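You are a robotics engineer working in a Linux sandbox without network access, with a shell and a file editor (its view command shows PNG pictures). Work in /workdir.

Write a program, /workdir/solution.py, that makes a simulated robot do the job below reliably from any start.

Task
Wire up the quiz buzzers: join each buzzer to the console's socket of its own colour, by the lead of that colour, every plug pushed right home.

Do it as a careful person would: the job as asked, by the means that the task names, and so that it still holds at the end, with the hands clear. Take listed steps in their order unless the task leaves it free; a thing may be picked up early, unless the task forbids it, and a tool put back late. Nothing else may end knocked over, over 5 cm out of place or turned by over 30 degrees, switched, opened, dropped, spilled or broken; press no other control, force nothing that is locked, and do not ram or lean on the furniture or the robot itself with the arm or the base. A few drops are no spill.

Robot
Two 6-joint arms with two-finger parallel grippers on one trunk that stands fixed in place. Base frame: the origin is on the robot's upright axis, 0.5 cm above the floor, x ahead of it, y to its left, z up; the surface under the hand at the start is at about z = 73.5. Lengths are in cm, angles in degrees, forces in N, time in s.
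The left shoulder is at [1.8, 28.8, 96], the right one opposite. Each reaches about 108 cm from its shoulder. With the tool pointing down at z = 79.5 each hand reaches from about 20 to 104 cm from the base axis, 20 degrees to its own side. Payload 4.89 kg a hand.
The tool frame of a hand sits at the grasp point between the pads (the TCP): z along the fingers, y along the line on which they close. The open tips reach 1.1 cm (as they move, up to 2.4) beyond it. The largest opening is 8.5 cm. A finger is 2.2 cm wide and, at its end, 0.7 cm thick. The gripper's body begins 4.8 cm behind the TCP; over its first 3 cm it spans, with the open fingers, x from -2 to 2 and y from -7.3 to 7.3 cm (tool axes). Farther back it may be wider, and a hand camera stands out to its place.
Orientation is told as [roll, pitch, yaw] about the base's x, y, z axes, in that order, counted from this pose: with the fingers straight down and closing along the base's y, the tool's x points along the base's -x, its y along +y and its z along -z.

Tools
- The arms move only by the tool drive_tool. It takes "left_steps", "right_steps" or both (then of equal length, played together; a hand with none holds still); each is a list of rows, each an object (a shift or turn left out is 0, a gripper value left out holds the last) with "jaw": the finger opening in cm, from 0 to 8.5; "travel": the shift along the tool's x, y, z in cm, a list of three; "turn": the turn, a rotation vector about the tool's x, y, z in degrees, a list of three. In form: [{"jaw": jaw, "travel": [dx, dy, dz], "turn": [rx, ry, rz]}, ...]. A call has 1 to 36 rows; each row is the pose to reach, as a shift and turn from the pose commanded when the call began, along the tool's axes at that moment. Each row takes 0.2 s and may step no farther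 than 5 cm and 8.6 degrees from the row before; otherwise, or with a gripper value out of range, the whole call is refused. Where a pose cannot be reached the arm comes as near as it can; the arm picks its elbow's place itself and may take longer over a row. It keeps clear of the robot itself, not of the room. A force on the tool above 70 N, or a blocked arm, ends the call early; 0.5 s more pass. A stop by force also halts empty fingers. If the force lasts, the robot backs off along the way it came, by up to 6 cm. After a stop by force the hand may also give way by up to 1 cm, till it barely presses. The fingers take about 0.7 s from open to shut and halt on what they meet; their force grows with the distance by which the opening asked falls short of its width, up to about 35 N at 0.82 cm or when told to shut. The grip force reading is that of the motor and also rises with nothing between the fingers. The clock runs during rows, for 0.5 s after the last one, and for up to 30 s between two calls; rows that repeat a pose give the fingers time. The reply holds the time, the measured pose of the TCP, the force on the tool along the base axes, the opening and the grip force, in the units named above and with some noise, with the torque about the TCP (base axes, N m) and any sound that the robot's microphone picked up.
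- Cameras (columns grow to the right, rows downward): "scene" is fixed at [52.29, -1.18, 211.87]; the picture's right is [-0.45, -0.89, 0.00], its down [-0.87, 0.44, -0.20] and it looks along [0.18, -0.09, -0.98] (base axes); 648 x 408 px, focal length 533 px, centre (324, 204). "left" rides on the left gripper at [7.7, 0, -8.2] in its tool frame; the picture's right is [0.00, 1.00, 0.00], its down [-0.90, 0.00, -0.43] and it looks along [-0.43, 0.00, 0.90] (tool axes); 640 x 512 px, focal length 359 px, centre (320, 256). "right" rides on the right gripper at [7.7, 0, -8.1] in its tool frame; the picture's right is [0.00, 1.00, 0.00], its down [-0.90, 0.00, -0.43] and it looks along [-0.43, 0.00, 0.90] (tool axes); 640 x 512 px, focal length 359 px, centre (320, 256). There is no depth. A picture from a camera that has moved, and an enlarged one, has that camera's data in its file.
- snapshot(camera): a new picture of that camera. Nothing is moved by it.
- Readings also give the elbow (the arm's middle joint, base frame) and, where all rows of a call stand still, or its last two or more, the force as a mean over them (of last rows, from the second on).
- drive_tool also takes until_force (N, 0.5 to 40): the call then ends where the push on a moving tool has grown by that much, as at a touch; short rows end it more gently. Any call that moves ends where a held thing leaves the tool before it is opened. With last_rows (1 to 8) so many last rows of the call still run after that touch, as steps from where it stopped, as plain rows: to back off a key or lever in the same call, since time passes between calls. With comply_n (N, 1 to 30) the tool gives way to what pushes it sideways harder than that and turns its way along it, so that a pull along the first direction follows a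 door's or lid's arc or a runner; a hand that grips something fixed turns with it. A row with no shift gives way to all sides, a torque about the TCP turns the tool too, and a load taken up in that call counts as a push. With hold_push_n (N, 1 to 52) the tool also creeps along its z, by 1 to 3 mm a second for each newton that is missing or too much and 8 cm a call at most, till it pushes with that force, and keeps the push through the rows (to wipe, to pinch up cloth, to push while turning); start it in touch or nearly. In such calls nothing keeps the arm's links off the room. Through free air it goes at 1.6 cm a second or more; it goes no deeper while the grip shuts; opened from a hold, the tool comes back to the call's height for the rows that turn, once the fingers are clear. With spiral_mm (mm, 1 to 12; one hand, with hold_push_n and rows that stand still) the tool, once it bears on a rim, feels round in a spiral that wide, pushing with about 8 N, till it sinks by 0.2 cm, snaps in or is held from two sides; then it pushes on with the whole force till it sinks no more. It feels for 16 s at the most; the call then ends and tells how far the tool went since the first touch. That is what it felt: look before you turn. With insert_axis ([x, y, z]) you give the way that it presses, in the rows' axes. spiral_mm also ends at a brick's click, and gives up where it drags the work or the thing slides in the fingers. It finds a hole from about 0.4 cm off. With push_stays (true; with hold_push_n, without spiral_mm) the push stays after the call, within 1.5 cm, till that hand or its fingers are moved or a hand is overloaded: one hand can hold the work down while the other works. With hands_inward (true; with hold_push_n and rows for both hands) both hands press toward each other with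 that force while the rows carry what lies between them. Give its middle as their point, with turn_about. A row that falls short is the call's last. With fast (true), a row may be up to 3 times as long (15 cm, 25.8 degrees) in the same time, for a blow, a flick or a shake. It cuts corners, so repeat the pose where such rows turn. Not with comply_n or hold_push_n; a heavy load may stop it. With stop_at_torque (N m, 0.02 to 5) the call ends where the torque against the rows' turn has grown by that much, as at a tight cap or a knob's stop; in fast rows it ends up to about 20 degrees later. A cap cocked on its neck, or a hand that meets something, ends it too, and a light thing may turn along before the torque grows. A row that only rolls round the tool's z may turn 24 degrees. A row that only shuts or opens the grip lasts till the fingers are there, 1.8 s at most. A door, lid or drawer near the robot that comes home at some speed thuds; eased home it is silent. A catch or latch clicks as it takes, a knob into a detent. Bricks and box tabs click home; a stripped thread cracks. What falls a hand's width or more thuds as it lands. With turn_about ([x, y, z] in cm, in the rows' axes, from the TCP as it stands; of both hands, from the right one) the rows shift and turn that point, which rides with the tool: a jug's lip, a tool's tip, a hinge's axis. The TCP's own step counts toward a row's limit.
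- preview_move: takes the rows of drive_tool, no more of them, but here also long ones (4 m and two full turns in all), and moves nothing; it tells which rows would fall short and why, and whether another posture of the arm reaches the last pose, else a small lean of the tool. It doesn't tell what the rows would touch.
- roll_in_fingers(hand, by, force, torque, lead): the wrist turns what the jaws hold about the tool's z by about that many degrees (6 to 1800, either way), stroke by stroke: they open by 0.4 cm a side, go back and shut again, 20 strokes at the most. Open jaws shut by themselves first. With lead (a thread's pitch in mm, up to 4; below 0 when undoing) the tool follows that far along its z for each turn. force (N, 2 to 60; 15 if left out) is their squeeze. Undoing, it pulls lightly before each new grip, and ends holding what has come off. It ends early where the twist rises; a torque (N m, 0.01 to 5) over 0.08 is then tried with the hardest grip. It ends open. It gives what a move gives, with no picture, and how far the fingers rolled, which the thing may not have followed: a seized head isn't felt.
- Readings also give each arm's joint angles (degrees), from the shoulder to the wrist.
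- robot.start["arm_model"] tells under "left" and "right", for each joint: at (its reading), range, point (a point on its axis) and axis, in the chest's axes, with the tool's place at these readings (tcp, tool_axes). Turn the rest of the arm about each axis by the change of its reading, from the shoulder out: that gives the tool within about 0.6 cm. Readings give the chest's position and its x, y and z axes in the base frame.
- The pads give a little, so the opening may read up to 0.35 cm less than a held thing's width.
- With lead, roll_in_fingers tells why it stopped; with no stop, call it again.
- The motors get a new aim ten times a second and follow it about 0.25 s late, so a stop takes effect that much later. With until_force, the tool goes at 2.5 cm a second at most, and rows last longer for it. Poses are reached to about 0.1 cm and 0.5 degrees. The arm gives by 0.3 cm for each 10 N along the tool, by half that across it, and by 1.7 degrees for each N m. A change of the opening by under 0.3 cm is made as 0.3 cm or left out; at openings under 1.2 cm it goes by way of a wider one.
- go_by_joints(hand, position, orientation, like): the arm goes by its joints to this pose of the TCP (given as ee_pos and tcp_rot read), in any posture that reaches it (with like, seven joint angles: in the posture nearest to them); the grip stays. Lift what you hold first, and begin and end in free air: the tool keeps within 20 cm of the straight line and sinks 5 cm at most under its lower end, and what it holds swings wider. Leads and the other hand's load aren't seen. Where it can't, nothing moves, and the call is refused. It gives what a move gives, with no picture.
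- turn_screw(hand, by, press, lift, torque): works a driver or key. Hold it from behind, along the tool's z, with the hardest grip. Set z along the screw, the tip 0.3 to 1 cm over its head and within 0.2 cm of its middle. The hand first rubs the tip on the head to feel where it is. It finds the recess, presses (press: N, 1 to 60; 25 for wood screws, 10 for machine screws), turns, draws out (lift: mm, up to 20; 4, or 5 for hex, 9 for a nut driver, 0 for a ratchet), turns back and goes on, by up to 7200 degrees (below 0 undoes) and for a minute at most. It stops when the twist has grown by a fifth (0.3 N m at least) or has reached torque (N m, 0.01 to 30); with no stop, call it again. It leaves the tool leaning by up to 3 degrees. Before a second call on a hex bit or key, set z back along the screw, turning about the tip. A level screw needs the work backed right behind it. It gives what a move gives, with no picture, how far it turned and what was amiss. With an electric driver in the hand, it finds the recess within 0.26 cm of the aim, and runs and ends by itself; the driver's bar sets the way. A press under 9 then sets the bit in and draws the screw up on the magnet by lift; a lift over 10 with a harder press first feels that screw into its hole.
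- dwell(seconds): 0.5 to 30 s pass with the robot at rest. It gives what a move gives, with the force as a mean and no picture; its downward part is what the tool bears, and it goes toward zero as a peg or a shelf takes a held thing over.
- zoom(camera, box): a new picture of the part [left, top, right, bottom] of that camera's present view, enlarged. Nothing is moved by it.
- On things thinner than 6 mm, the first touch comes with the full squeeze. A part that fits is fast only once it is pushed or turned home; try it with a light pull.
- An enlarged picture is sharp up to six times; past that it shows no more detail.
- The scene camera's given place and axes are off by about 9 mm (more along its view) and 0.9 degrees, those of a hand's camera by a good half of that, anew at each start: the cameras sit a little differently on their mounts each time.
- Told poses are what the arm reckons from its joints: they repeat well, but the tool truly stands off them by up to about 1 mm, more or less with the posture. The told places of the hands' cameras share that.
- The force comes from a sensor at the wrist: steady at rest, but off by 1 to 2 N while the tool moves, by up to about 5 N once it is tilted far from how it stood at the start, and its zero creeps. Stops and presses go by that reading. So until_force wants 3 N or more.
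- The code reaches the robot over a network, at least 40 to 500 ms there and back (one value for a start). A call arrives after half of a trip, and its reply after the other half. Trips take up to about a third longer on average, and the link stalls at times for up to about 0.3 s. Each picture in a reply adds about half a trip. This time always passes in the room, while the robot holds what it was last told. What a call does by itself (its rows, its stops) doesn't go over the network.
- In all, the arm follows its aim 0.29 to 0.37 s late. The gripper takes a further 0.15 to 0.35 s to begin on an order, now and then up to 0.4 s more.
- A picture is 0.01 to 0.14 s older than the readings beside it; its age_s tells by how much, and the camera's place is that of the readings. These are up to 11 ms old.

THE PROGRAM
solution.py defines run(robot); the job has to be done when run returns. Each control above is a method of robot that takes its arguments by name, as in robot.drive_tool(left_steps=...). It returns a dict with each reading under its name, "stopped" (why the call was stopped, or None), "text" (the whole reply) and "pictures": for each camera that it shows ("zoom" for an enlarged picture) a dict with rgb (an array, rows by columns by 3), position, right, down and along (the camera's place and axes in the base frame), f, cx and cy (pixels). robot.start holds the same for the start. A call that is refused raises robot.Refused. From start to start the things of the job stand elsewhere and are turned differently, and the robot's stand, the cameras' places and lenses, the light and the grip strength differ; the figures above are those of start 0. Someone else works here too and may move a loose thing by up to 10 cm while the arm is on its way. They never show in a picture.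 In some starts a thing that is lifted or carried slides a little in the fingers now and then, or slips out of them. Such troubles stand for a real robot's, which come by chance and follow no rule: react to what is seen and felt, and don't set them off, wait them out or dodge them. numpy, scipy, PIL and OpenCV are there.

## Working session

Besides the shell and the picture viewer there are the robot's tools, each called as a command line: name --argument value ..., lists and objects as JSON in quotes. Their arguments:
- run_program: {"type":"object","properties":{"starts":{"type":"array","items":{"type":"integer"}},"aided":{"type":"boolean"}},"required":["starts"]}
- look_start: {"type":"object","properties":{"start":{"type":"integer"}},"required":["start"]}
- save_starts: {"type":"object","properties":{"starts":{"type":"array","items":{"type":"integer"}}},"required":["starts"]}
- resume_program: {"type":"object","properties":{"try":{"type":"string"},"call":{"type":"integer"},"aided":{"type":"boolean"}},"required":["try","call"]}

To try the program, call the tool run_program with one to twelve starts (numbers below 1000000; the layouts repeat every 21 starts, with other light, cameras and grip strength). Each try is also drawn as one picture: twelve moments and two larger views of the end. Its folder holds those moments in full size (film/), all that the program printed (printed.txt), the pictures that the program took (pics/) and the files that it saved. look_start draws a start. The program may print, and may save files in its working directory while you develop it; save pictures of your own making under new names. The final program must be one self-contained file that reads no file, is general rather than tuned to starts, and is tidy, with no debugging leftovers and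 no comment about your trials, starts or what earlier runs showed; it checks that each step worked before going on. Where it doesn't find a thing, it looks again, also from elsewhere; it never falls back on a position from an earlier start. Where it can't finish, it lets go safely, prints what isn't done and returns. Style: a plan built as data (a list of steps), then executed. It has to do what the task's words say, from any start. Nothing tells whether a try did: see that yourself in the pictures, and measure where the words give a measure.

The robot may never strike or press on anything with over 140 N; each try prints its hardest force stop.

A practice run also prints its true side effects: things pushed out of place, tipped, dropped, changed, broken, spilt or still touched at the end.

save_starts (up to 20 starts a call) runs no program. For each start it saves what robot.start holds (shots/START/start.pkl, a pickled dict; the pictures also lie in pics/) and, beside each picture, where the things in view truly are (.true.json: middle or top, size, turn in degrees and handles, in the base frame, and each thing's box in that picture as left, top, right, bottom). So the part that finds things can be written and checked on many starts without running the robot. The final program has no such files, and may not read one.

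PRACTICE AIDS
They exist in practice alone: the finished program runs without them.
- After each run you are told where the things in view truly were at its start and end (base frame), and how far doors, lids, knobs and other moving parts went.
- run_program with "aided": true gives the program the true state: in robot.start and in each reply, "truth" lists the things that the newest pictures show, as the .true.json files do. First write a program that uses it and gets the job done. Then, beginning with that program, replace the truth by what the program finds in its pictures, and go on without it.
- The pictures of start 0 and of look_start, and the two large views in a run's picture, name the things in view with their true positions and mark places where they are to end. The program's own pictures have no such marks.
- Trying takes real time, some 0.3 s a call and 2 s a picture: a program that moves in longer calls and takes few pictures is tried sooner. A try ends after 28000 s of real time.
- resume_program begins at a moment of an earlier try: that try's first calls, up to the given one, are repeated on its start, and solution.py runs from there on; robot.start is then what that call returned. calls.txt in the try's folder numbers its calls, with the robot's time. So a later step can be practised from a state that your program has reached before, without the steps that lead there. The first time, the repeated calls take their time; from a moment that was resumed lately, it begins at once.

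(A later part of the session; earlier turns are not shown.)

View /workdir/out/endall_0.png

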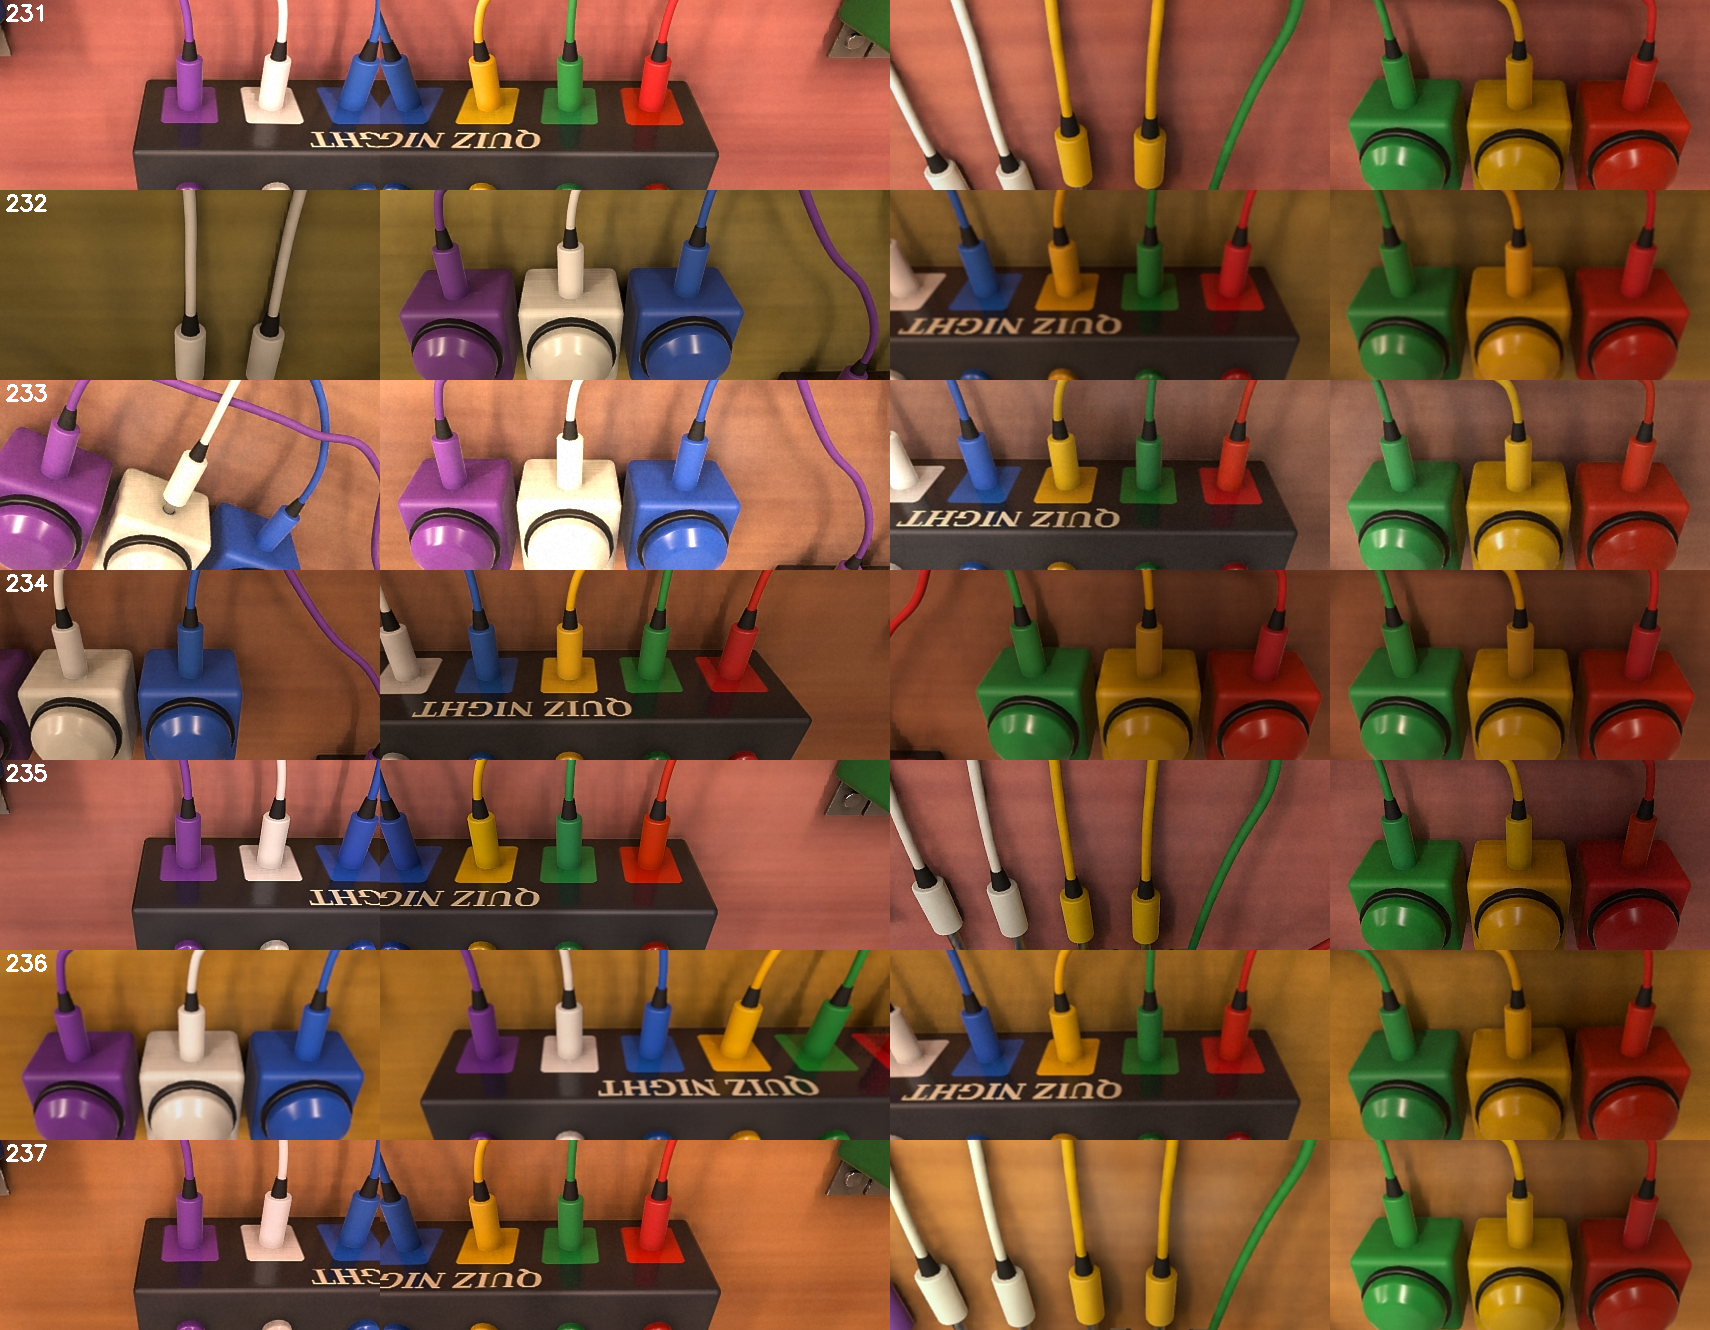

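View /workdir/out/endall_1.png

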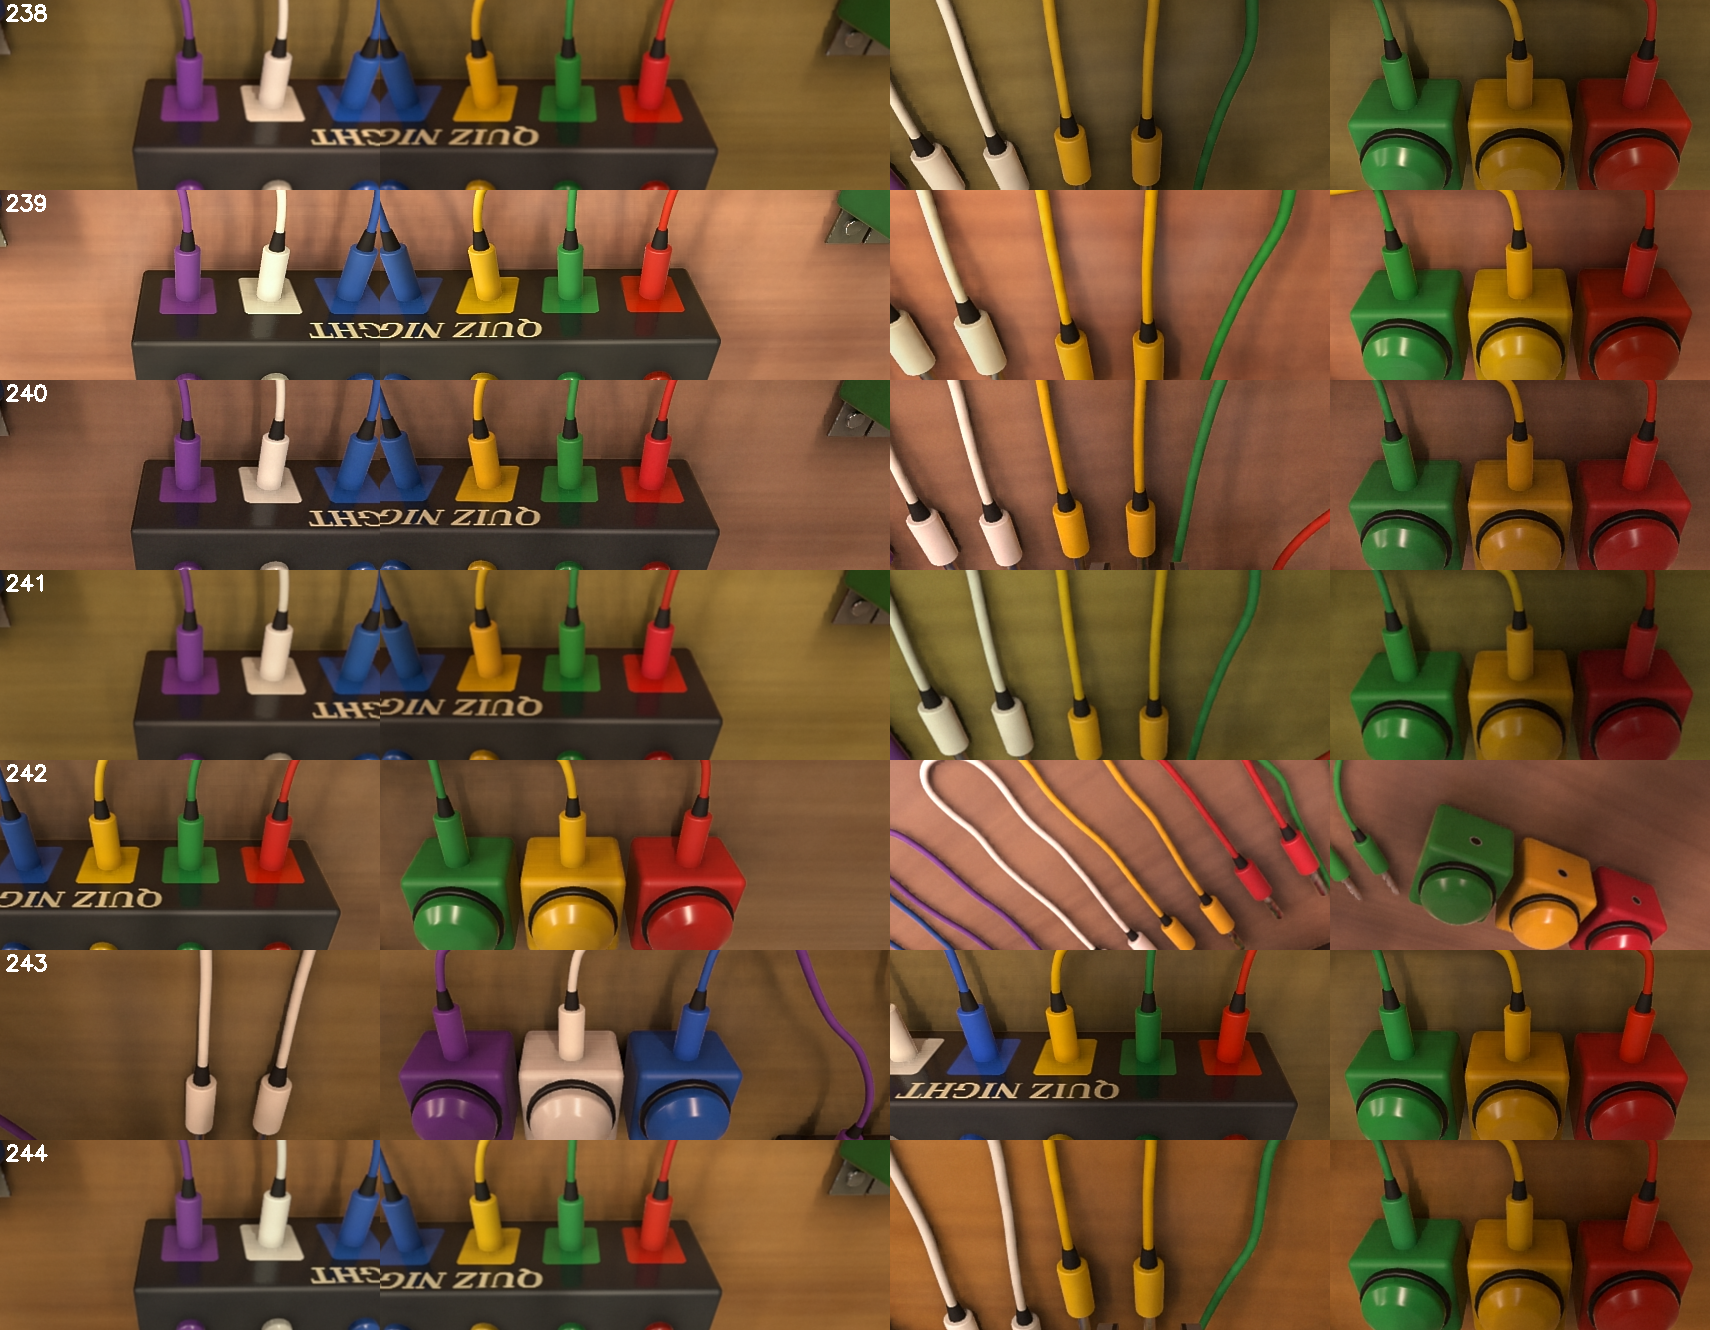

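View /workdir/out/endall_2.png

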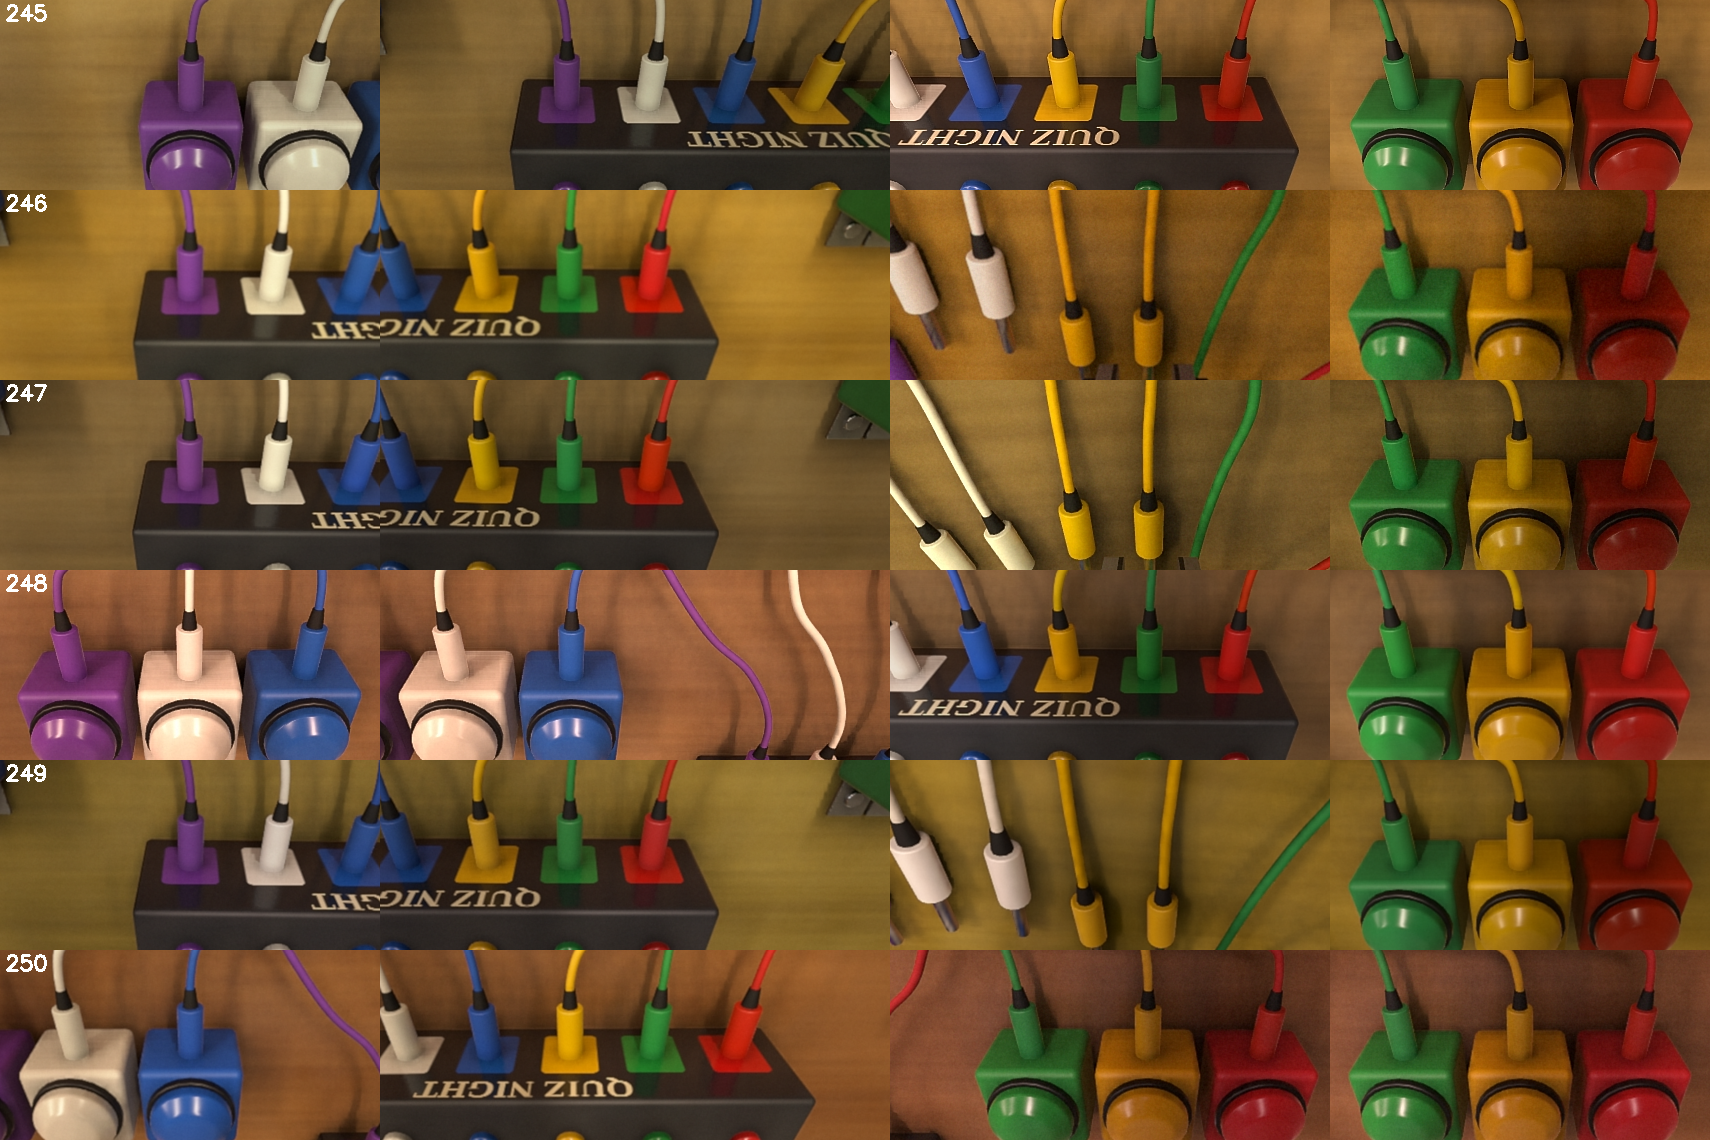

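```bash
cd /workdir; cat > dev/endall.py <<'E'
import sys, glob, cv2, numpy as np
runs=sorted(glob.glob('/workdir/runs/025_*')+glob.glob('/workdir/runs/026_*'))
rows=[]
for r in runs:
    fs=sorted(glob.glob(r+'/pics/*.png'))[-12:]
    row=np.hstack([cv2.resize(cv2.imread(f)[135:245,270:370],None,fx=1.4,fy=1.4) for f in fs])
    cv2.putText(row,r[-3:],(2,18),0,0.6,(255,255,255),2); rows.append(row)
cv2.imwrite('/workdir/out/last12_a.png',np.vstack(rows[:11]))
cv2.imwrite('/workdir/out/last12_b.png',np.vstack(rows[11:]))
E
python dev/endall.py; for r in runs/025_* runs/026_*; do echo "$r: $(tr '\n' ';' < $r/printed.txt)"; done; grep -n "caught on its way" -B22 -A6 solution.py | head -90
```

```text
runs/025_start231: All twelve plugs are home.;
runs/025_start232: All twelve plugs are home.;
runs/025_start233: connect buzzer white - the plug is not home;All twelve plugs are home.;
runs/025_start234: All twelve plugs are home.;
runs/025_start235: All twelve plugs are home.;
runs/025_start236: All twelve plugs are home.;
runs/025_start237: All twelve plugs are home.;
runs/025_start238: All twelve plugs are home.;
runs/025_start239: connect console yellow - the plug was not found from close above;connect console yellow - the plug was not found from close above;All twelve plugs are home.;
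runs/025_start240: All twelve plugs are home.;
runs/025_start241: All twelve plugs are home.;
runs/026_start242: All twelve plugs are home.;
runs/026_start243: All twelve plugs are home.;
runs/026_start244: All twelve plugs are home.;
runs/026_start245: All twelve plugs are home.;
runs/026_start246: All twelve plugs are home.;
runs/026_start247: set_aside console blue - the plug still lies in the way;All twelve plugs are home.;
runs/026_start248: All twelve plugs are home.;
runs/026_start249: All twelve plugs are home.;
runs/026_start250: connect console purple - the plug is not home;connect console blue - the plug is not home;All twelve plugs are home.;
runs/026_start251: connect console yellow - the lead was caught on its way;connect console yellow - the lead was caught on its way;connect console yellow - the lead was caught on its way;All twelve plugs are home.;
1218-    def carry(self, hand, goal, heights):
1219-        """Lift what the hand holds, bring it round the fixed things and lower it to the goal."""
1220-        start, boxes, width = hand.pose, self.obstacles(), hand.opening
1221-        way = way_round(fingertips(start), fingertips(goal), self.sockets)
1222-        covered = np.r_[0, np.cumsum(np.linalg.norm(np.diff(way, axis=0), axis=1))]
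1223-        first, last = tool_angles(start), tool_angles(goal)
1224-        parts = np.linspace(0, 1, int(max(covered[-1] / 1.3, abs(last - first).max() / 6)) + 2)
1225-        points = np.vstack([gripper_points(1.4), transform(hand.held, PLUG_POINTS)])
1226-        from_tips = FINGERS_DOWN @ frame((0, 0, -FINGER_TIP))
1227-        for height in heights:
1228-            places = np.stack([np.interp(parts * covered[-1], covered, axis) for axis in way.T], axis=1)
1229-            places[:, 2] = np.minimum(height, 9.5 + (1 - parts) * covered[-1])
1230-            poses = [frame(place, *(first + part * (last - first))) @ from_tips
1231-                     for part, place in zip(parts, places)]
1232-            if all(clearance(transform(pose, points), boxes) > 0.6 for pose in poses):
1233-                break
1234-        stopped = hand.move(*poses, goal, stride=1.5, until_force=TUG)
1235-        if hand.opening < 0.7 * width:
1236-            raise Failed("the lead slipped out of the fingers")
1237-        if stopped and apart(hand.pose, goal) > 1.0:
1238-            reached = np.argmin([apart(hand.pose, pose) for pose in poses])
1239-            hand.move(poses[reached - 2] if reached > 2 else shifted(start, (0, 0, 0.5)), stride=1.0)
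1240:            raise Failed("the lead was caught on its way")
1241-
1242-    def open_spots(self, colour, here, behind, wanted):
1243-        """Where the plug that is now here might be laid, the best places first."""
1244-        tethers = self.tethers(colour)
1245-        loose = [plug.pose for plug in find_plugs(*self.overview) if plug.colour == colour][:2]
1246-        loose.sort(key=lambda pose: apart(pose, here))
```

View /workdir/out/last12_a.png

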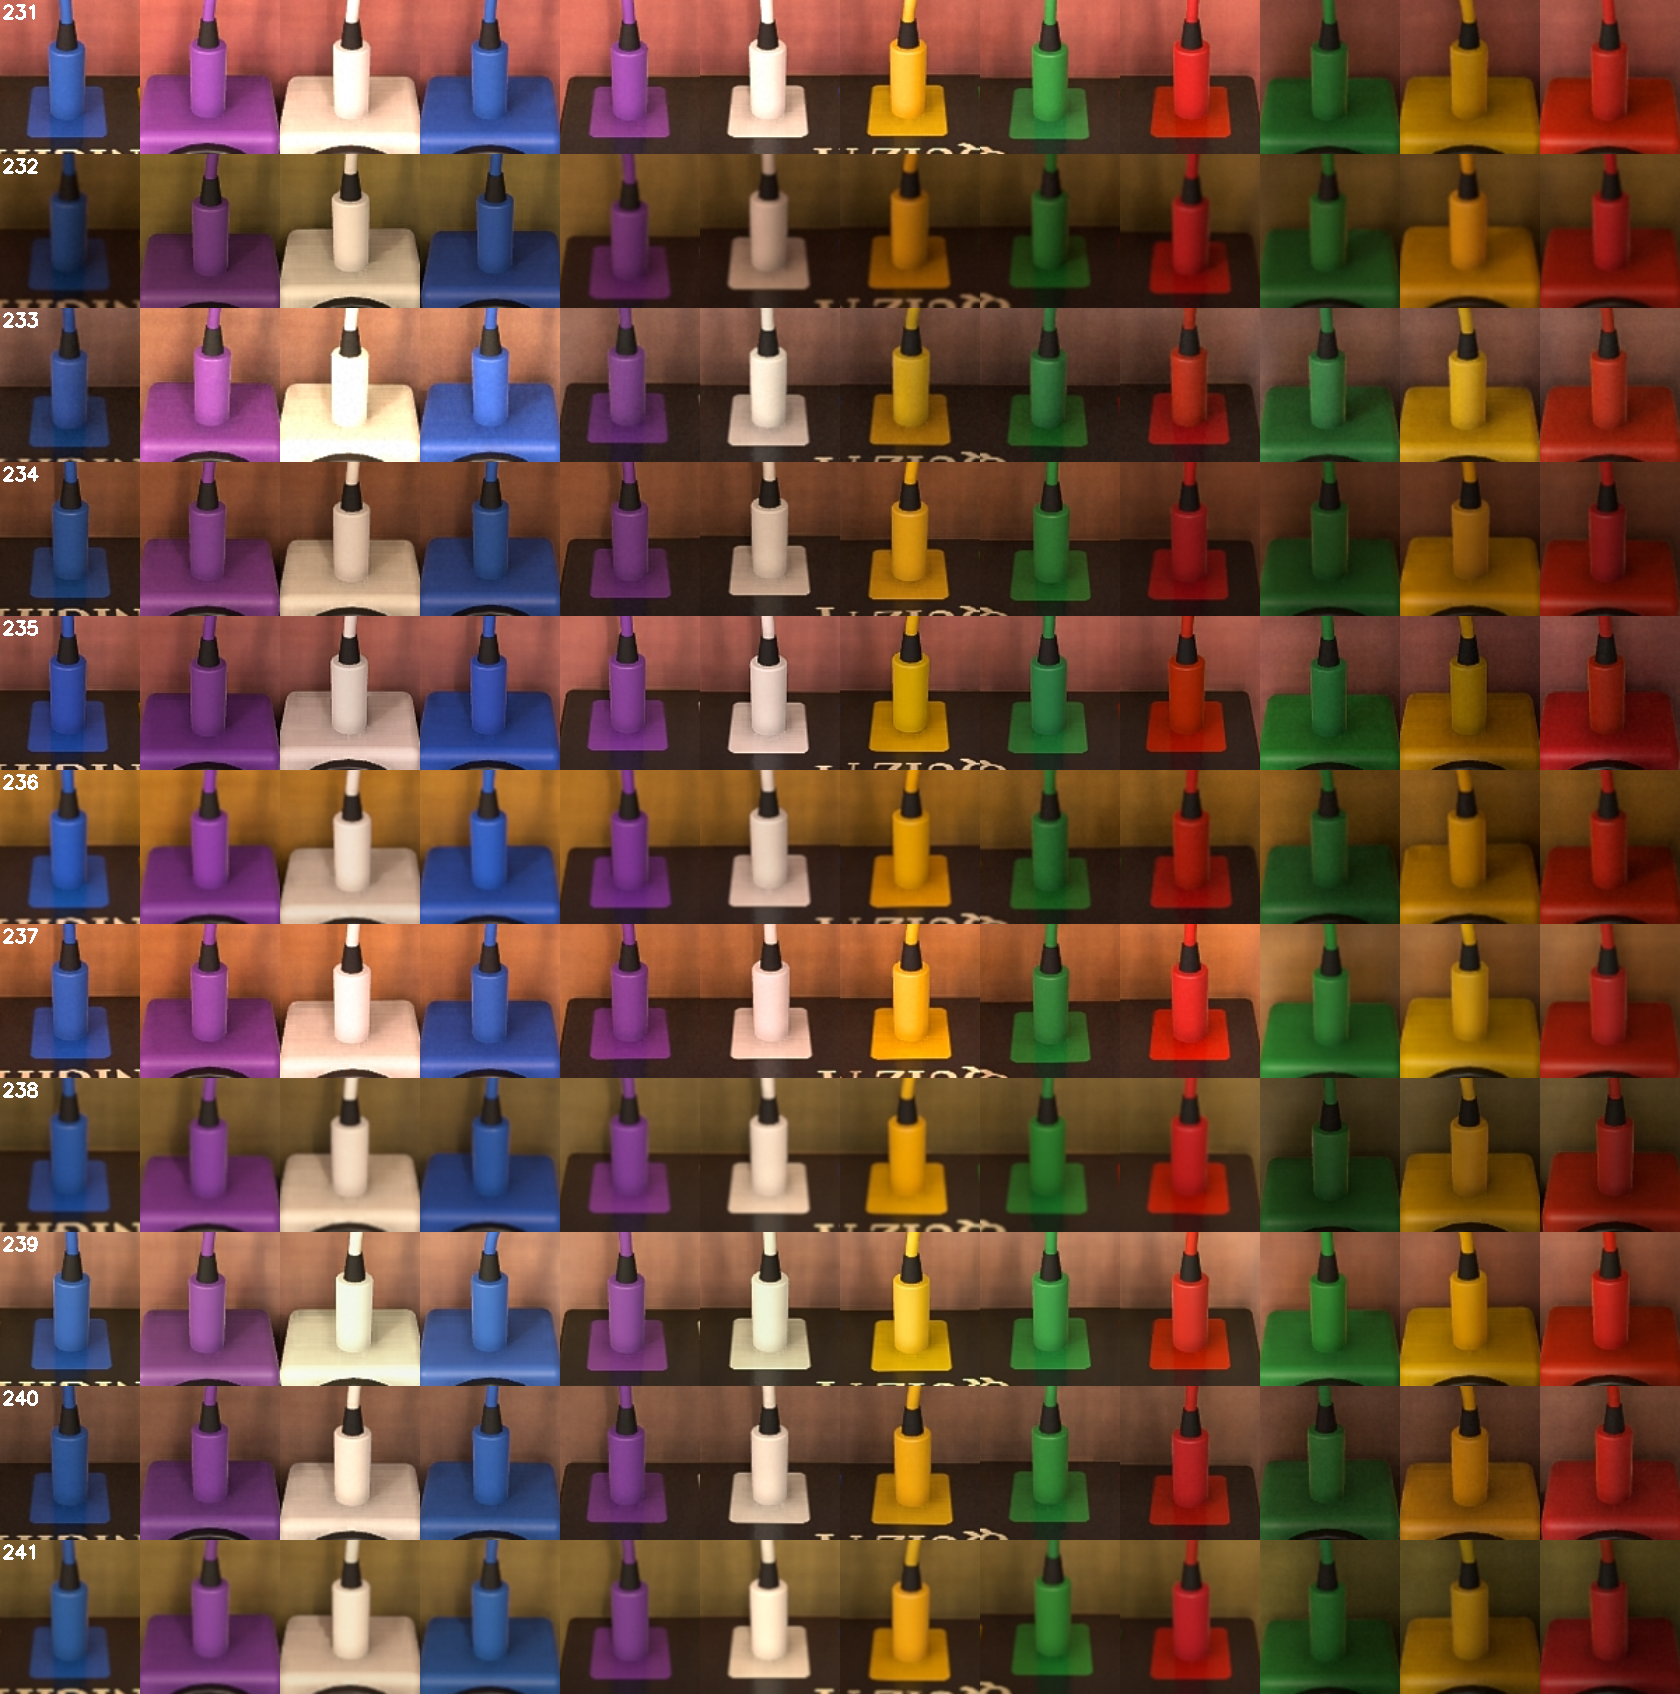

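View /workdir/out/last12_b.png

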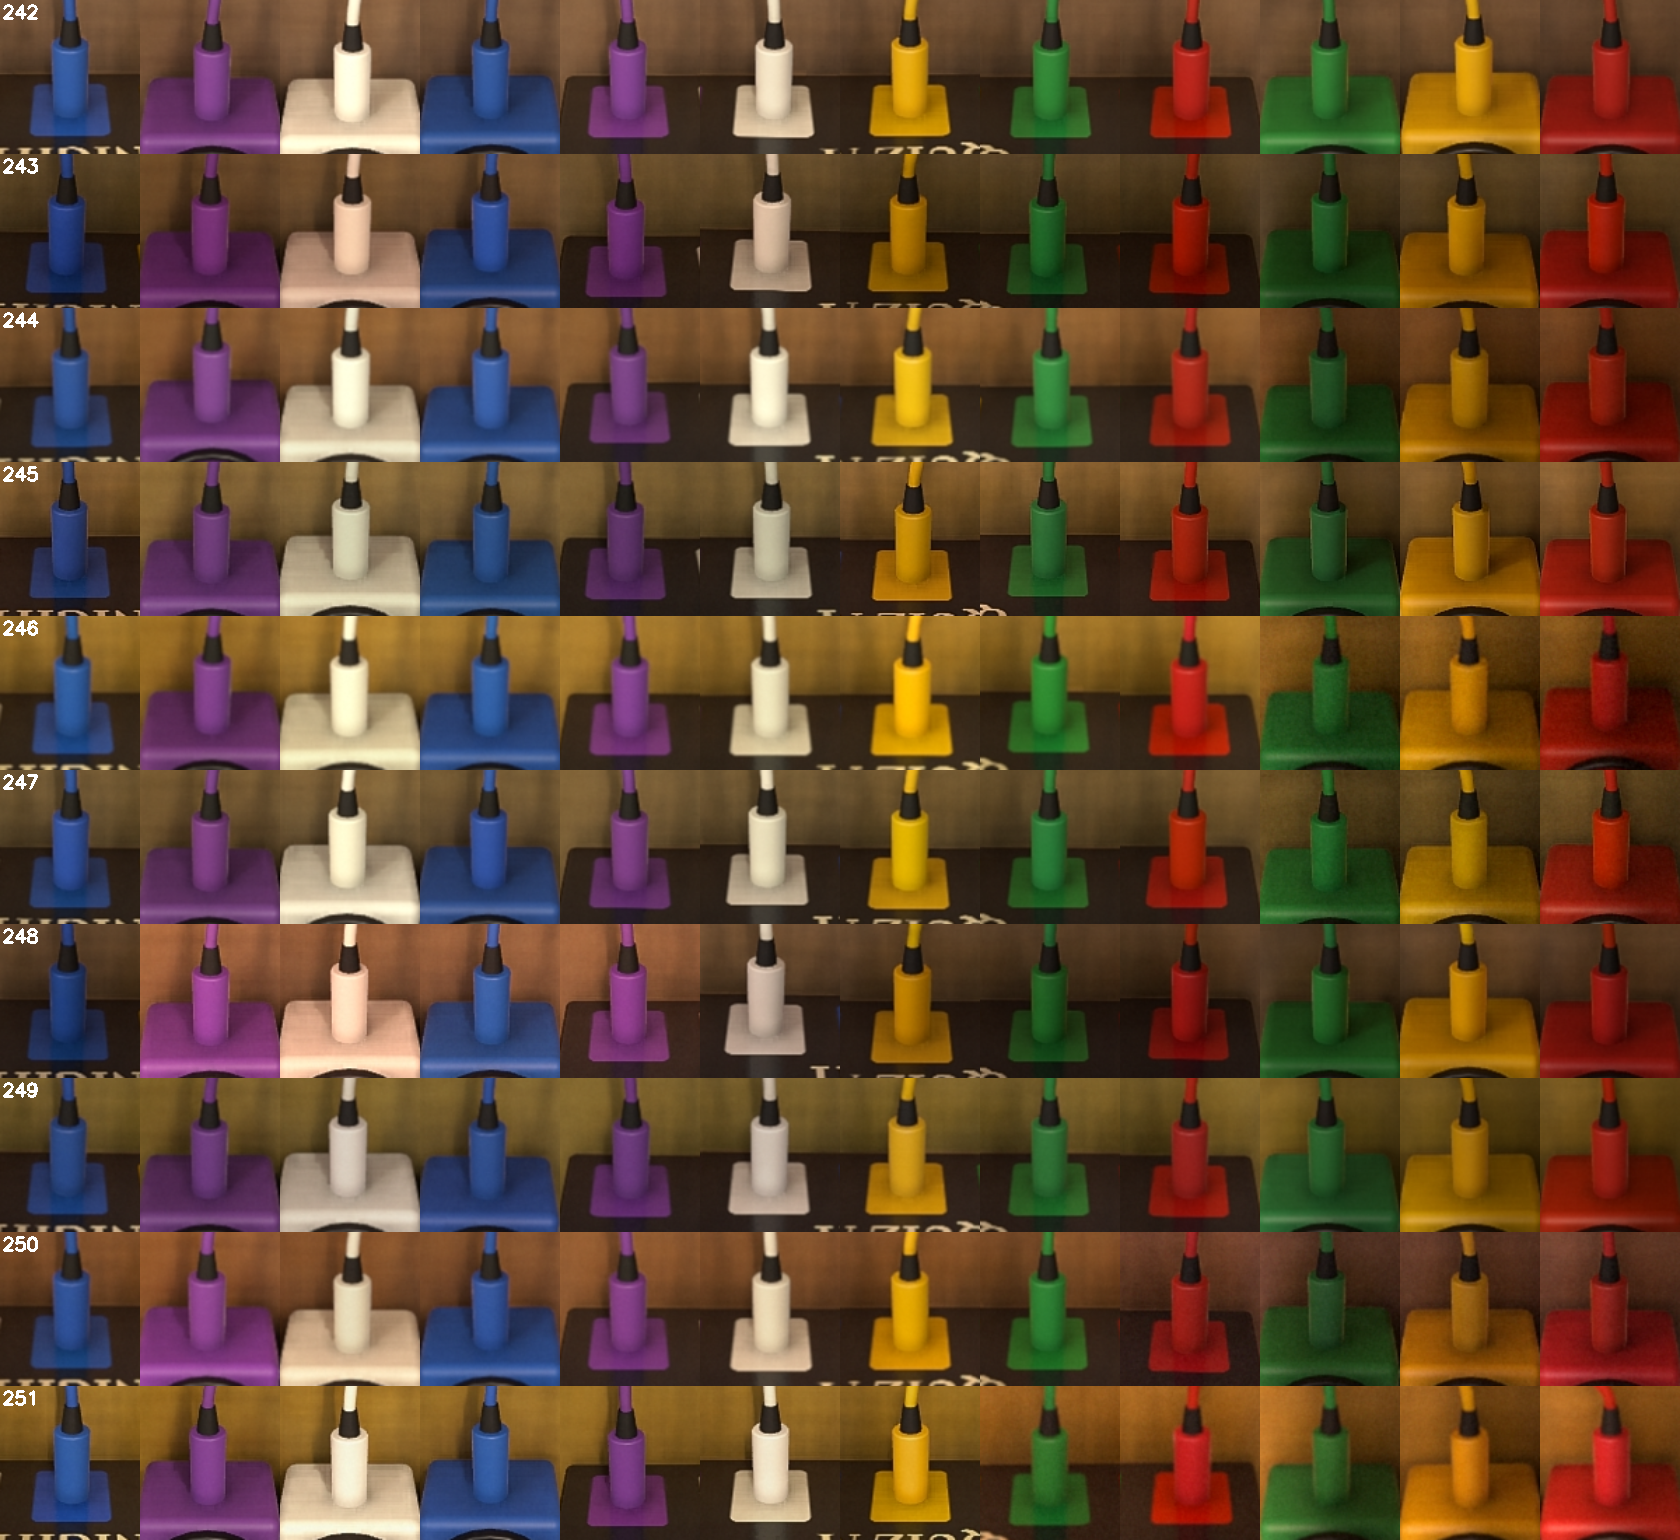

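```bash
cd /workdir; cmp solution.py runs/026_start251/solution.py && cmp solution.py runs/025_start231/solution.py && echo identical; grep -nE "open\(|truth|pickle|imwrite|imread|sleep" solution.py; grep -n "^import\|^from" solution.py
```

```text
identical
8:import copy
9:import functools
10:import itertools
11:from collections import Counter, namedtuple
13:import cv2
14:import numpy as np
15:from scipy.optimize import least_squares
16:from scipy.spatial.transform import Rotation
```

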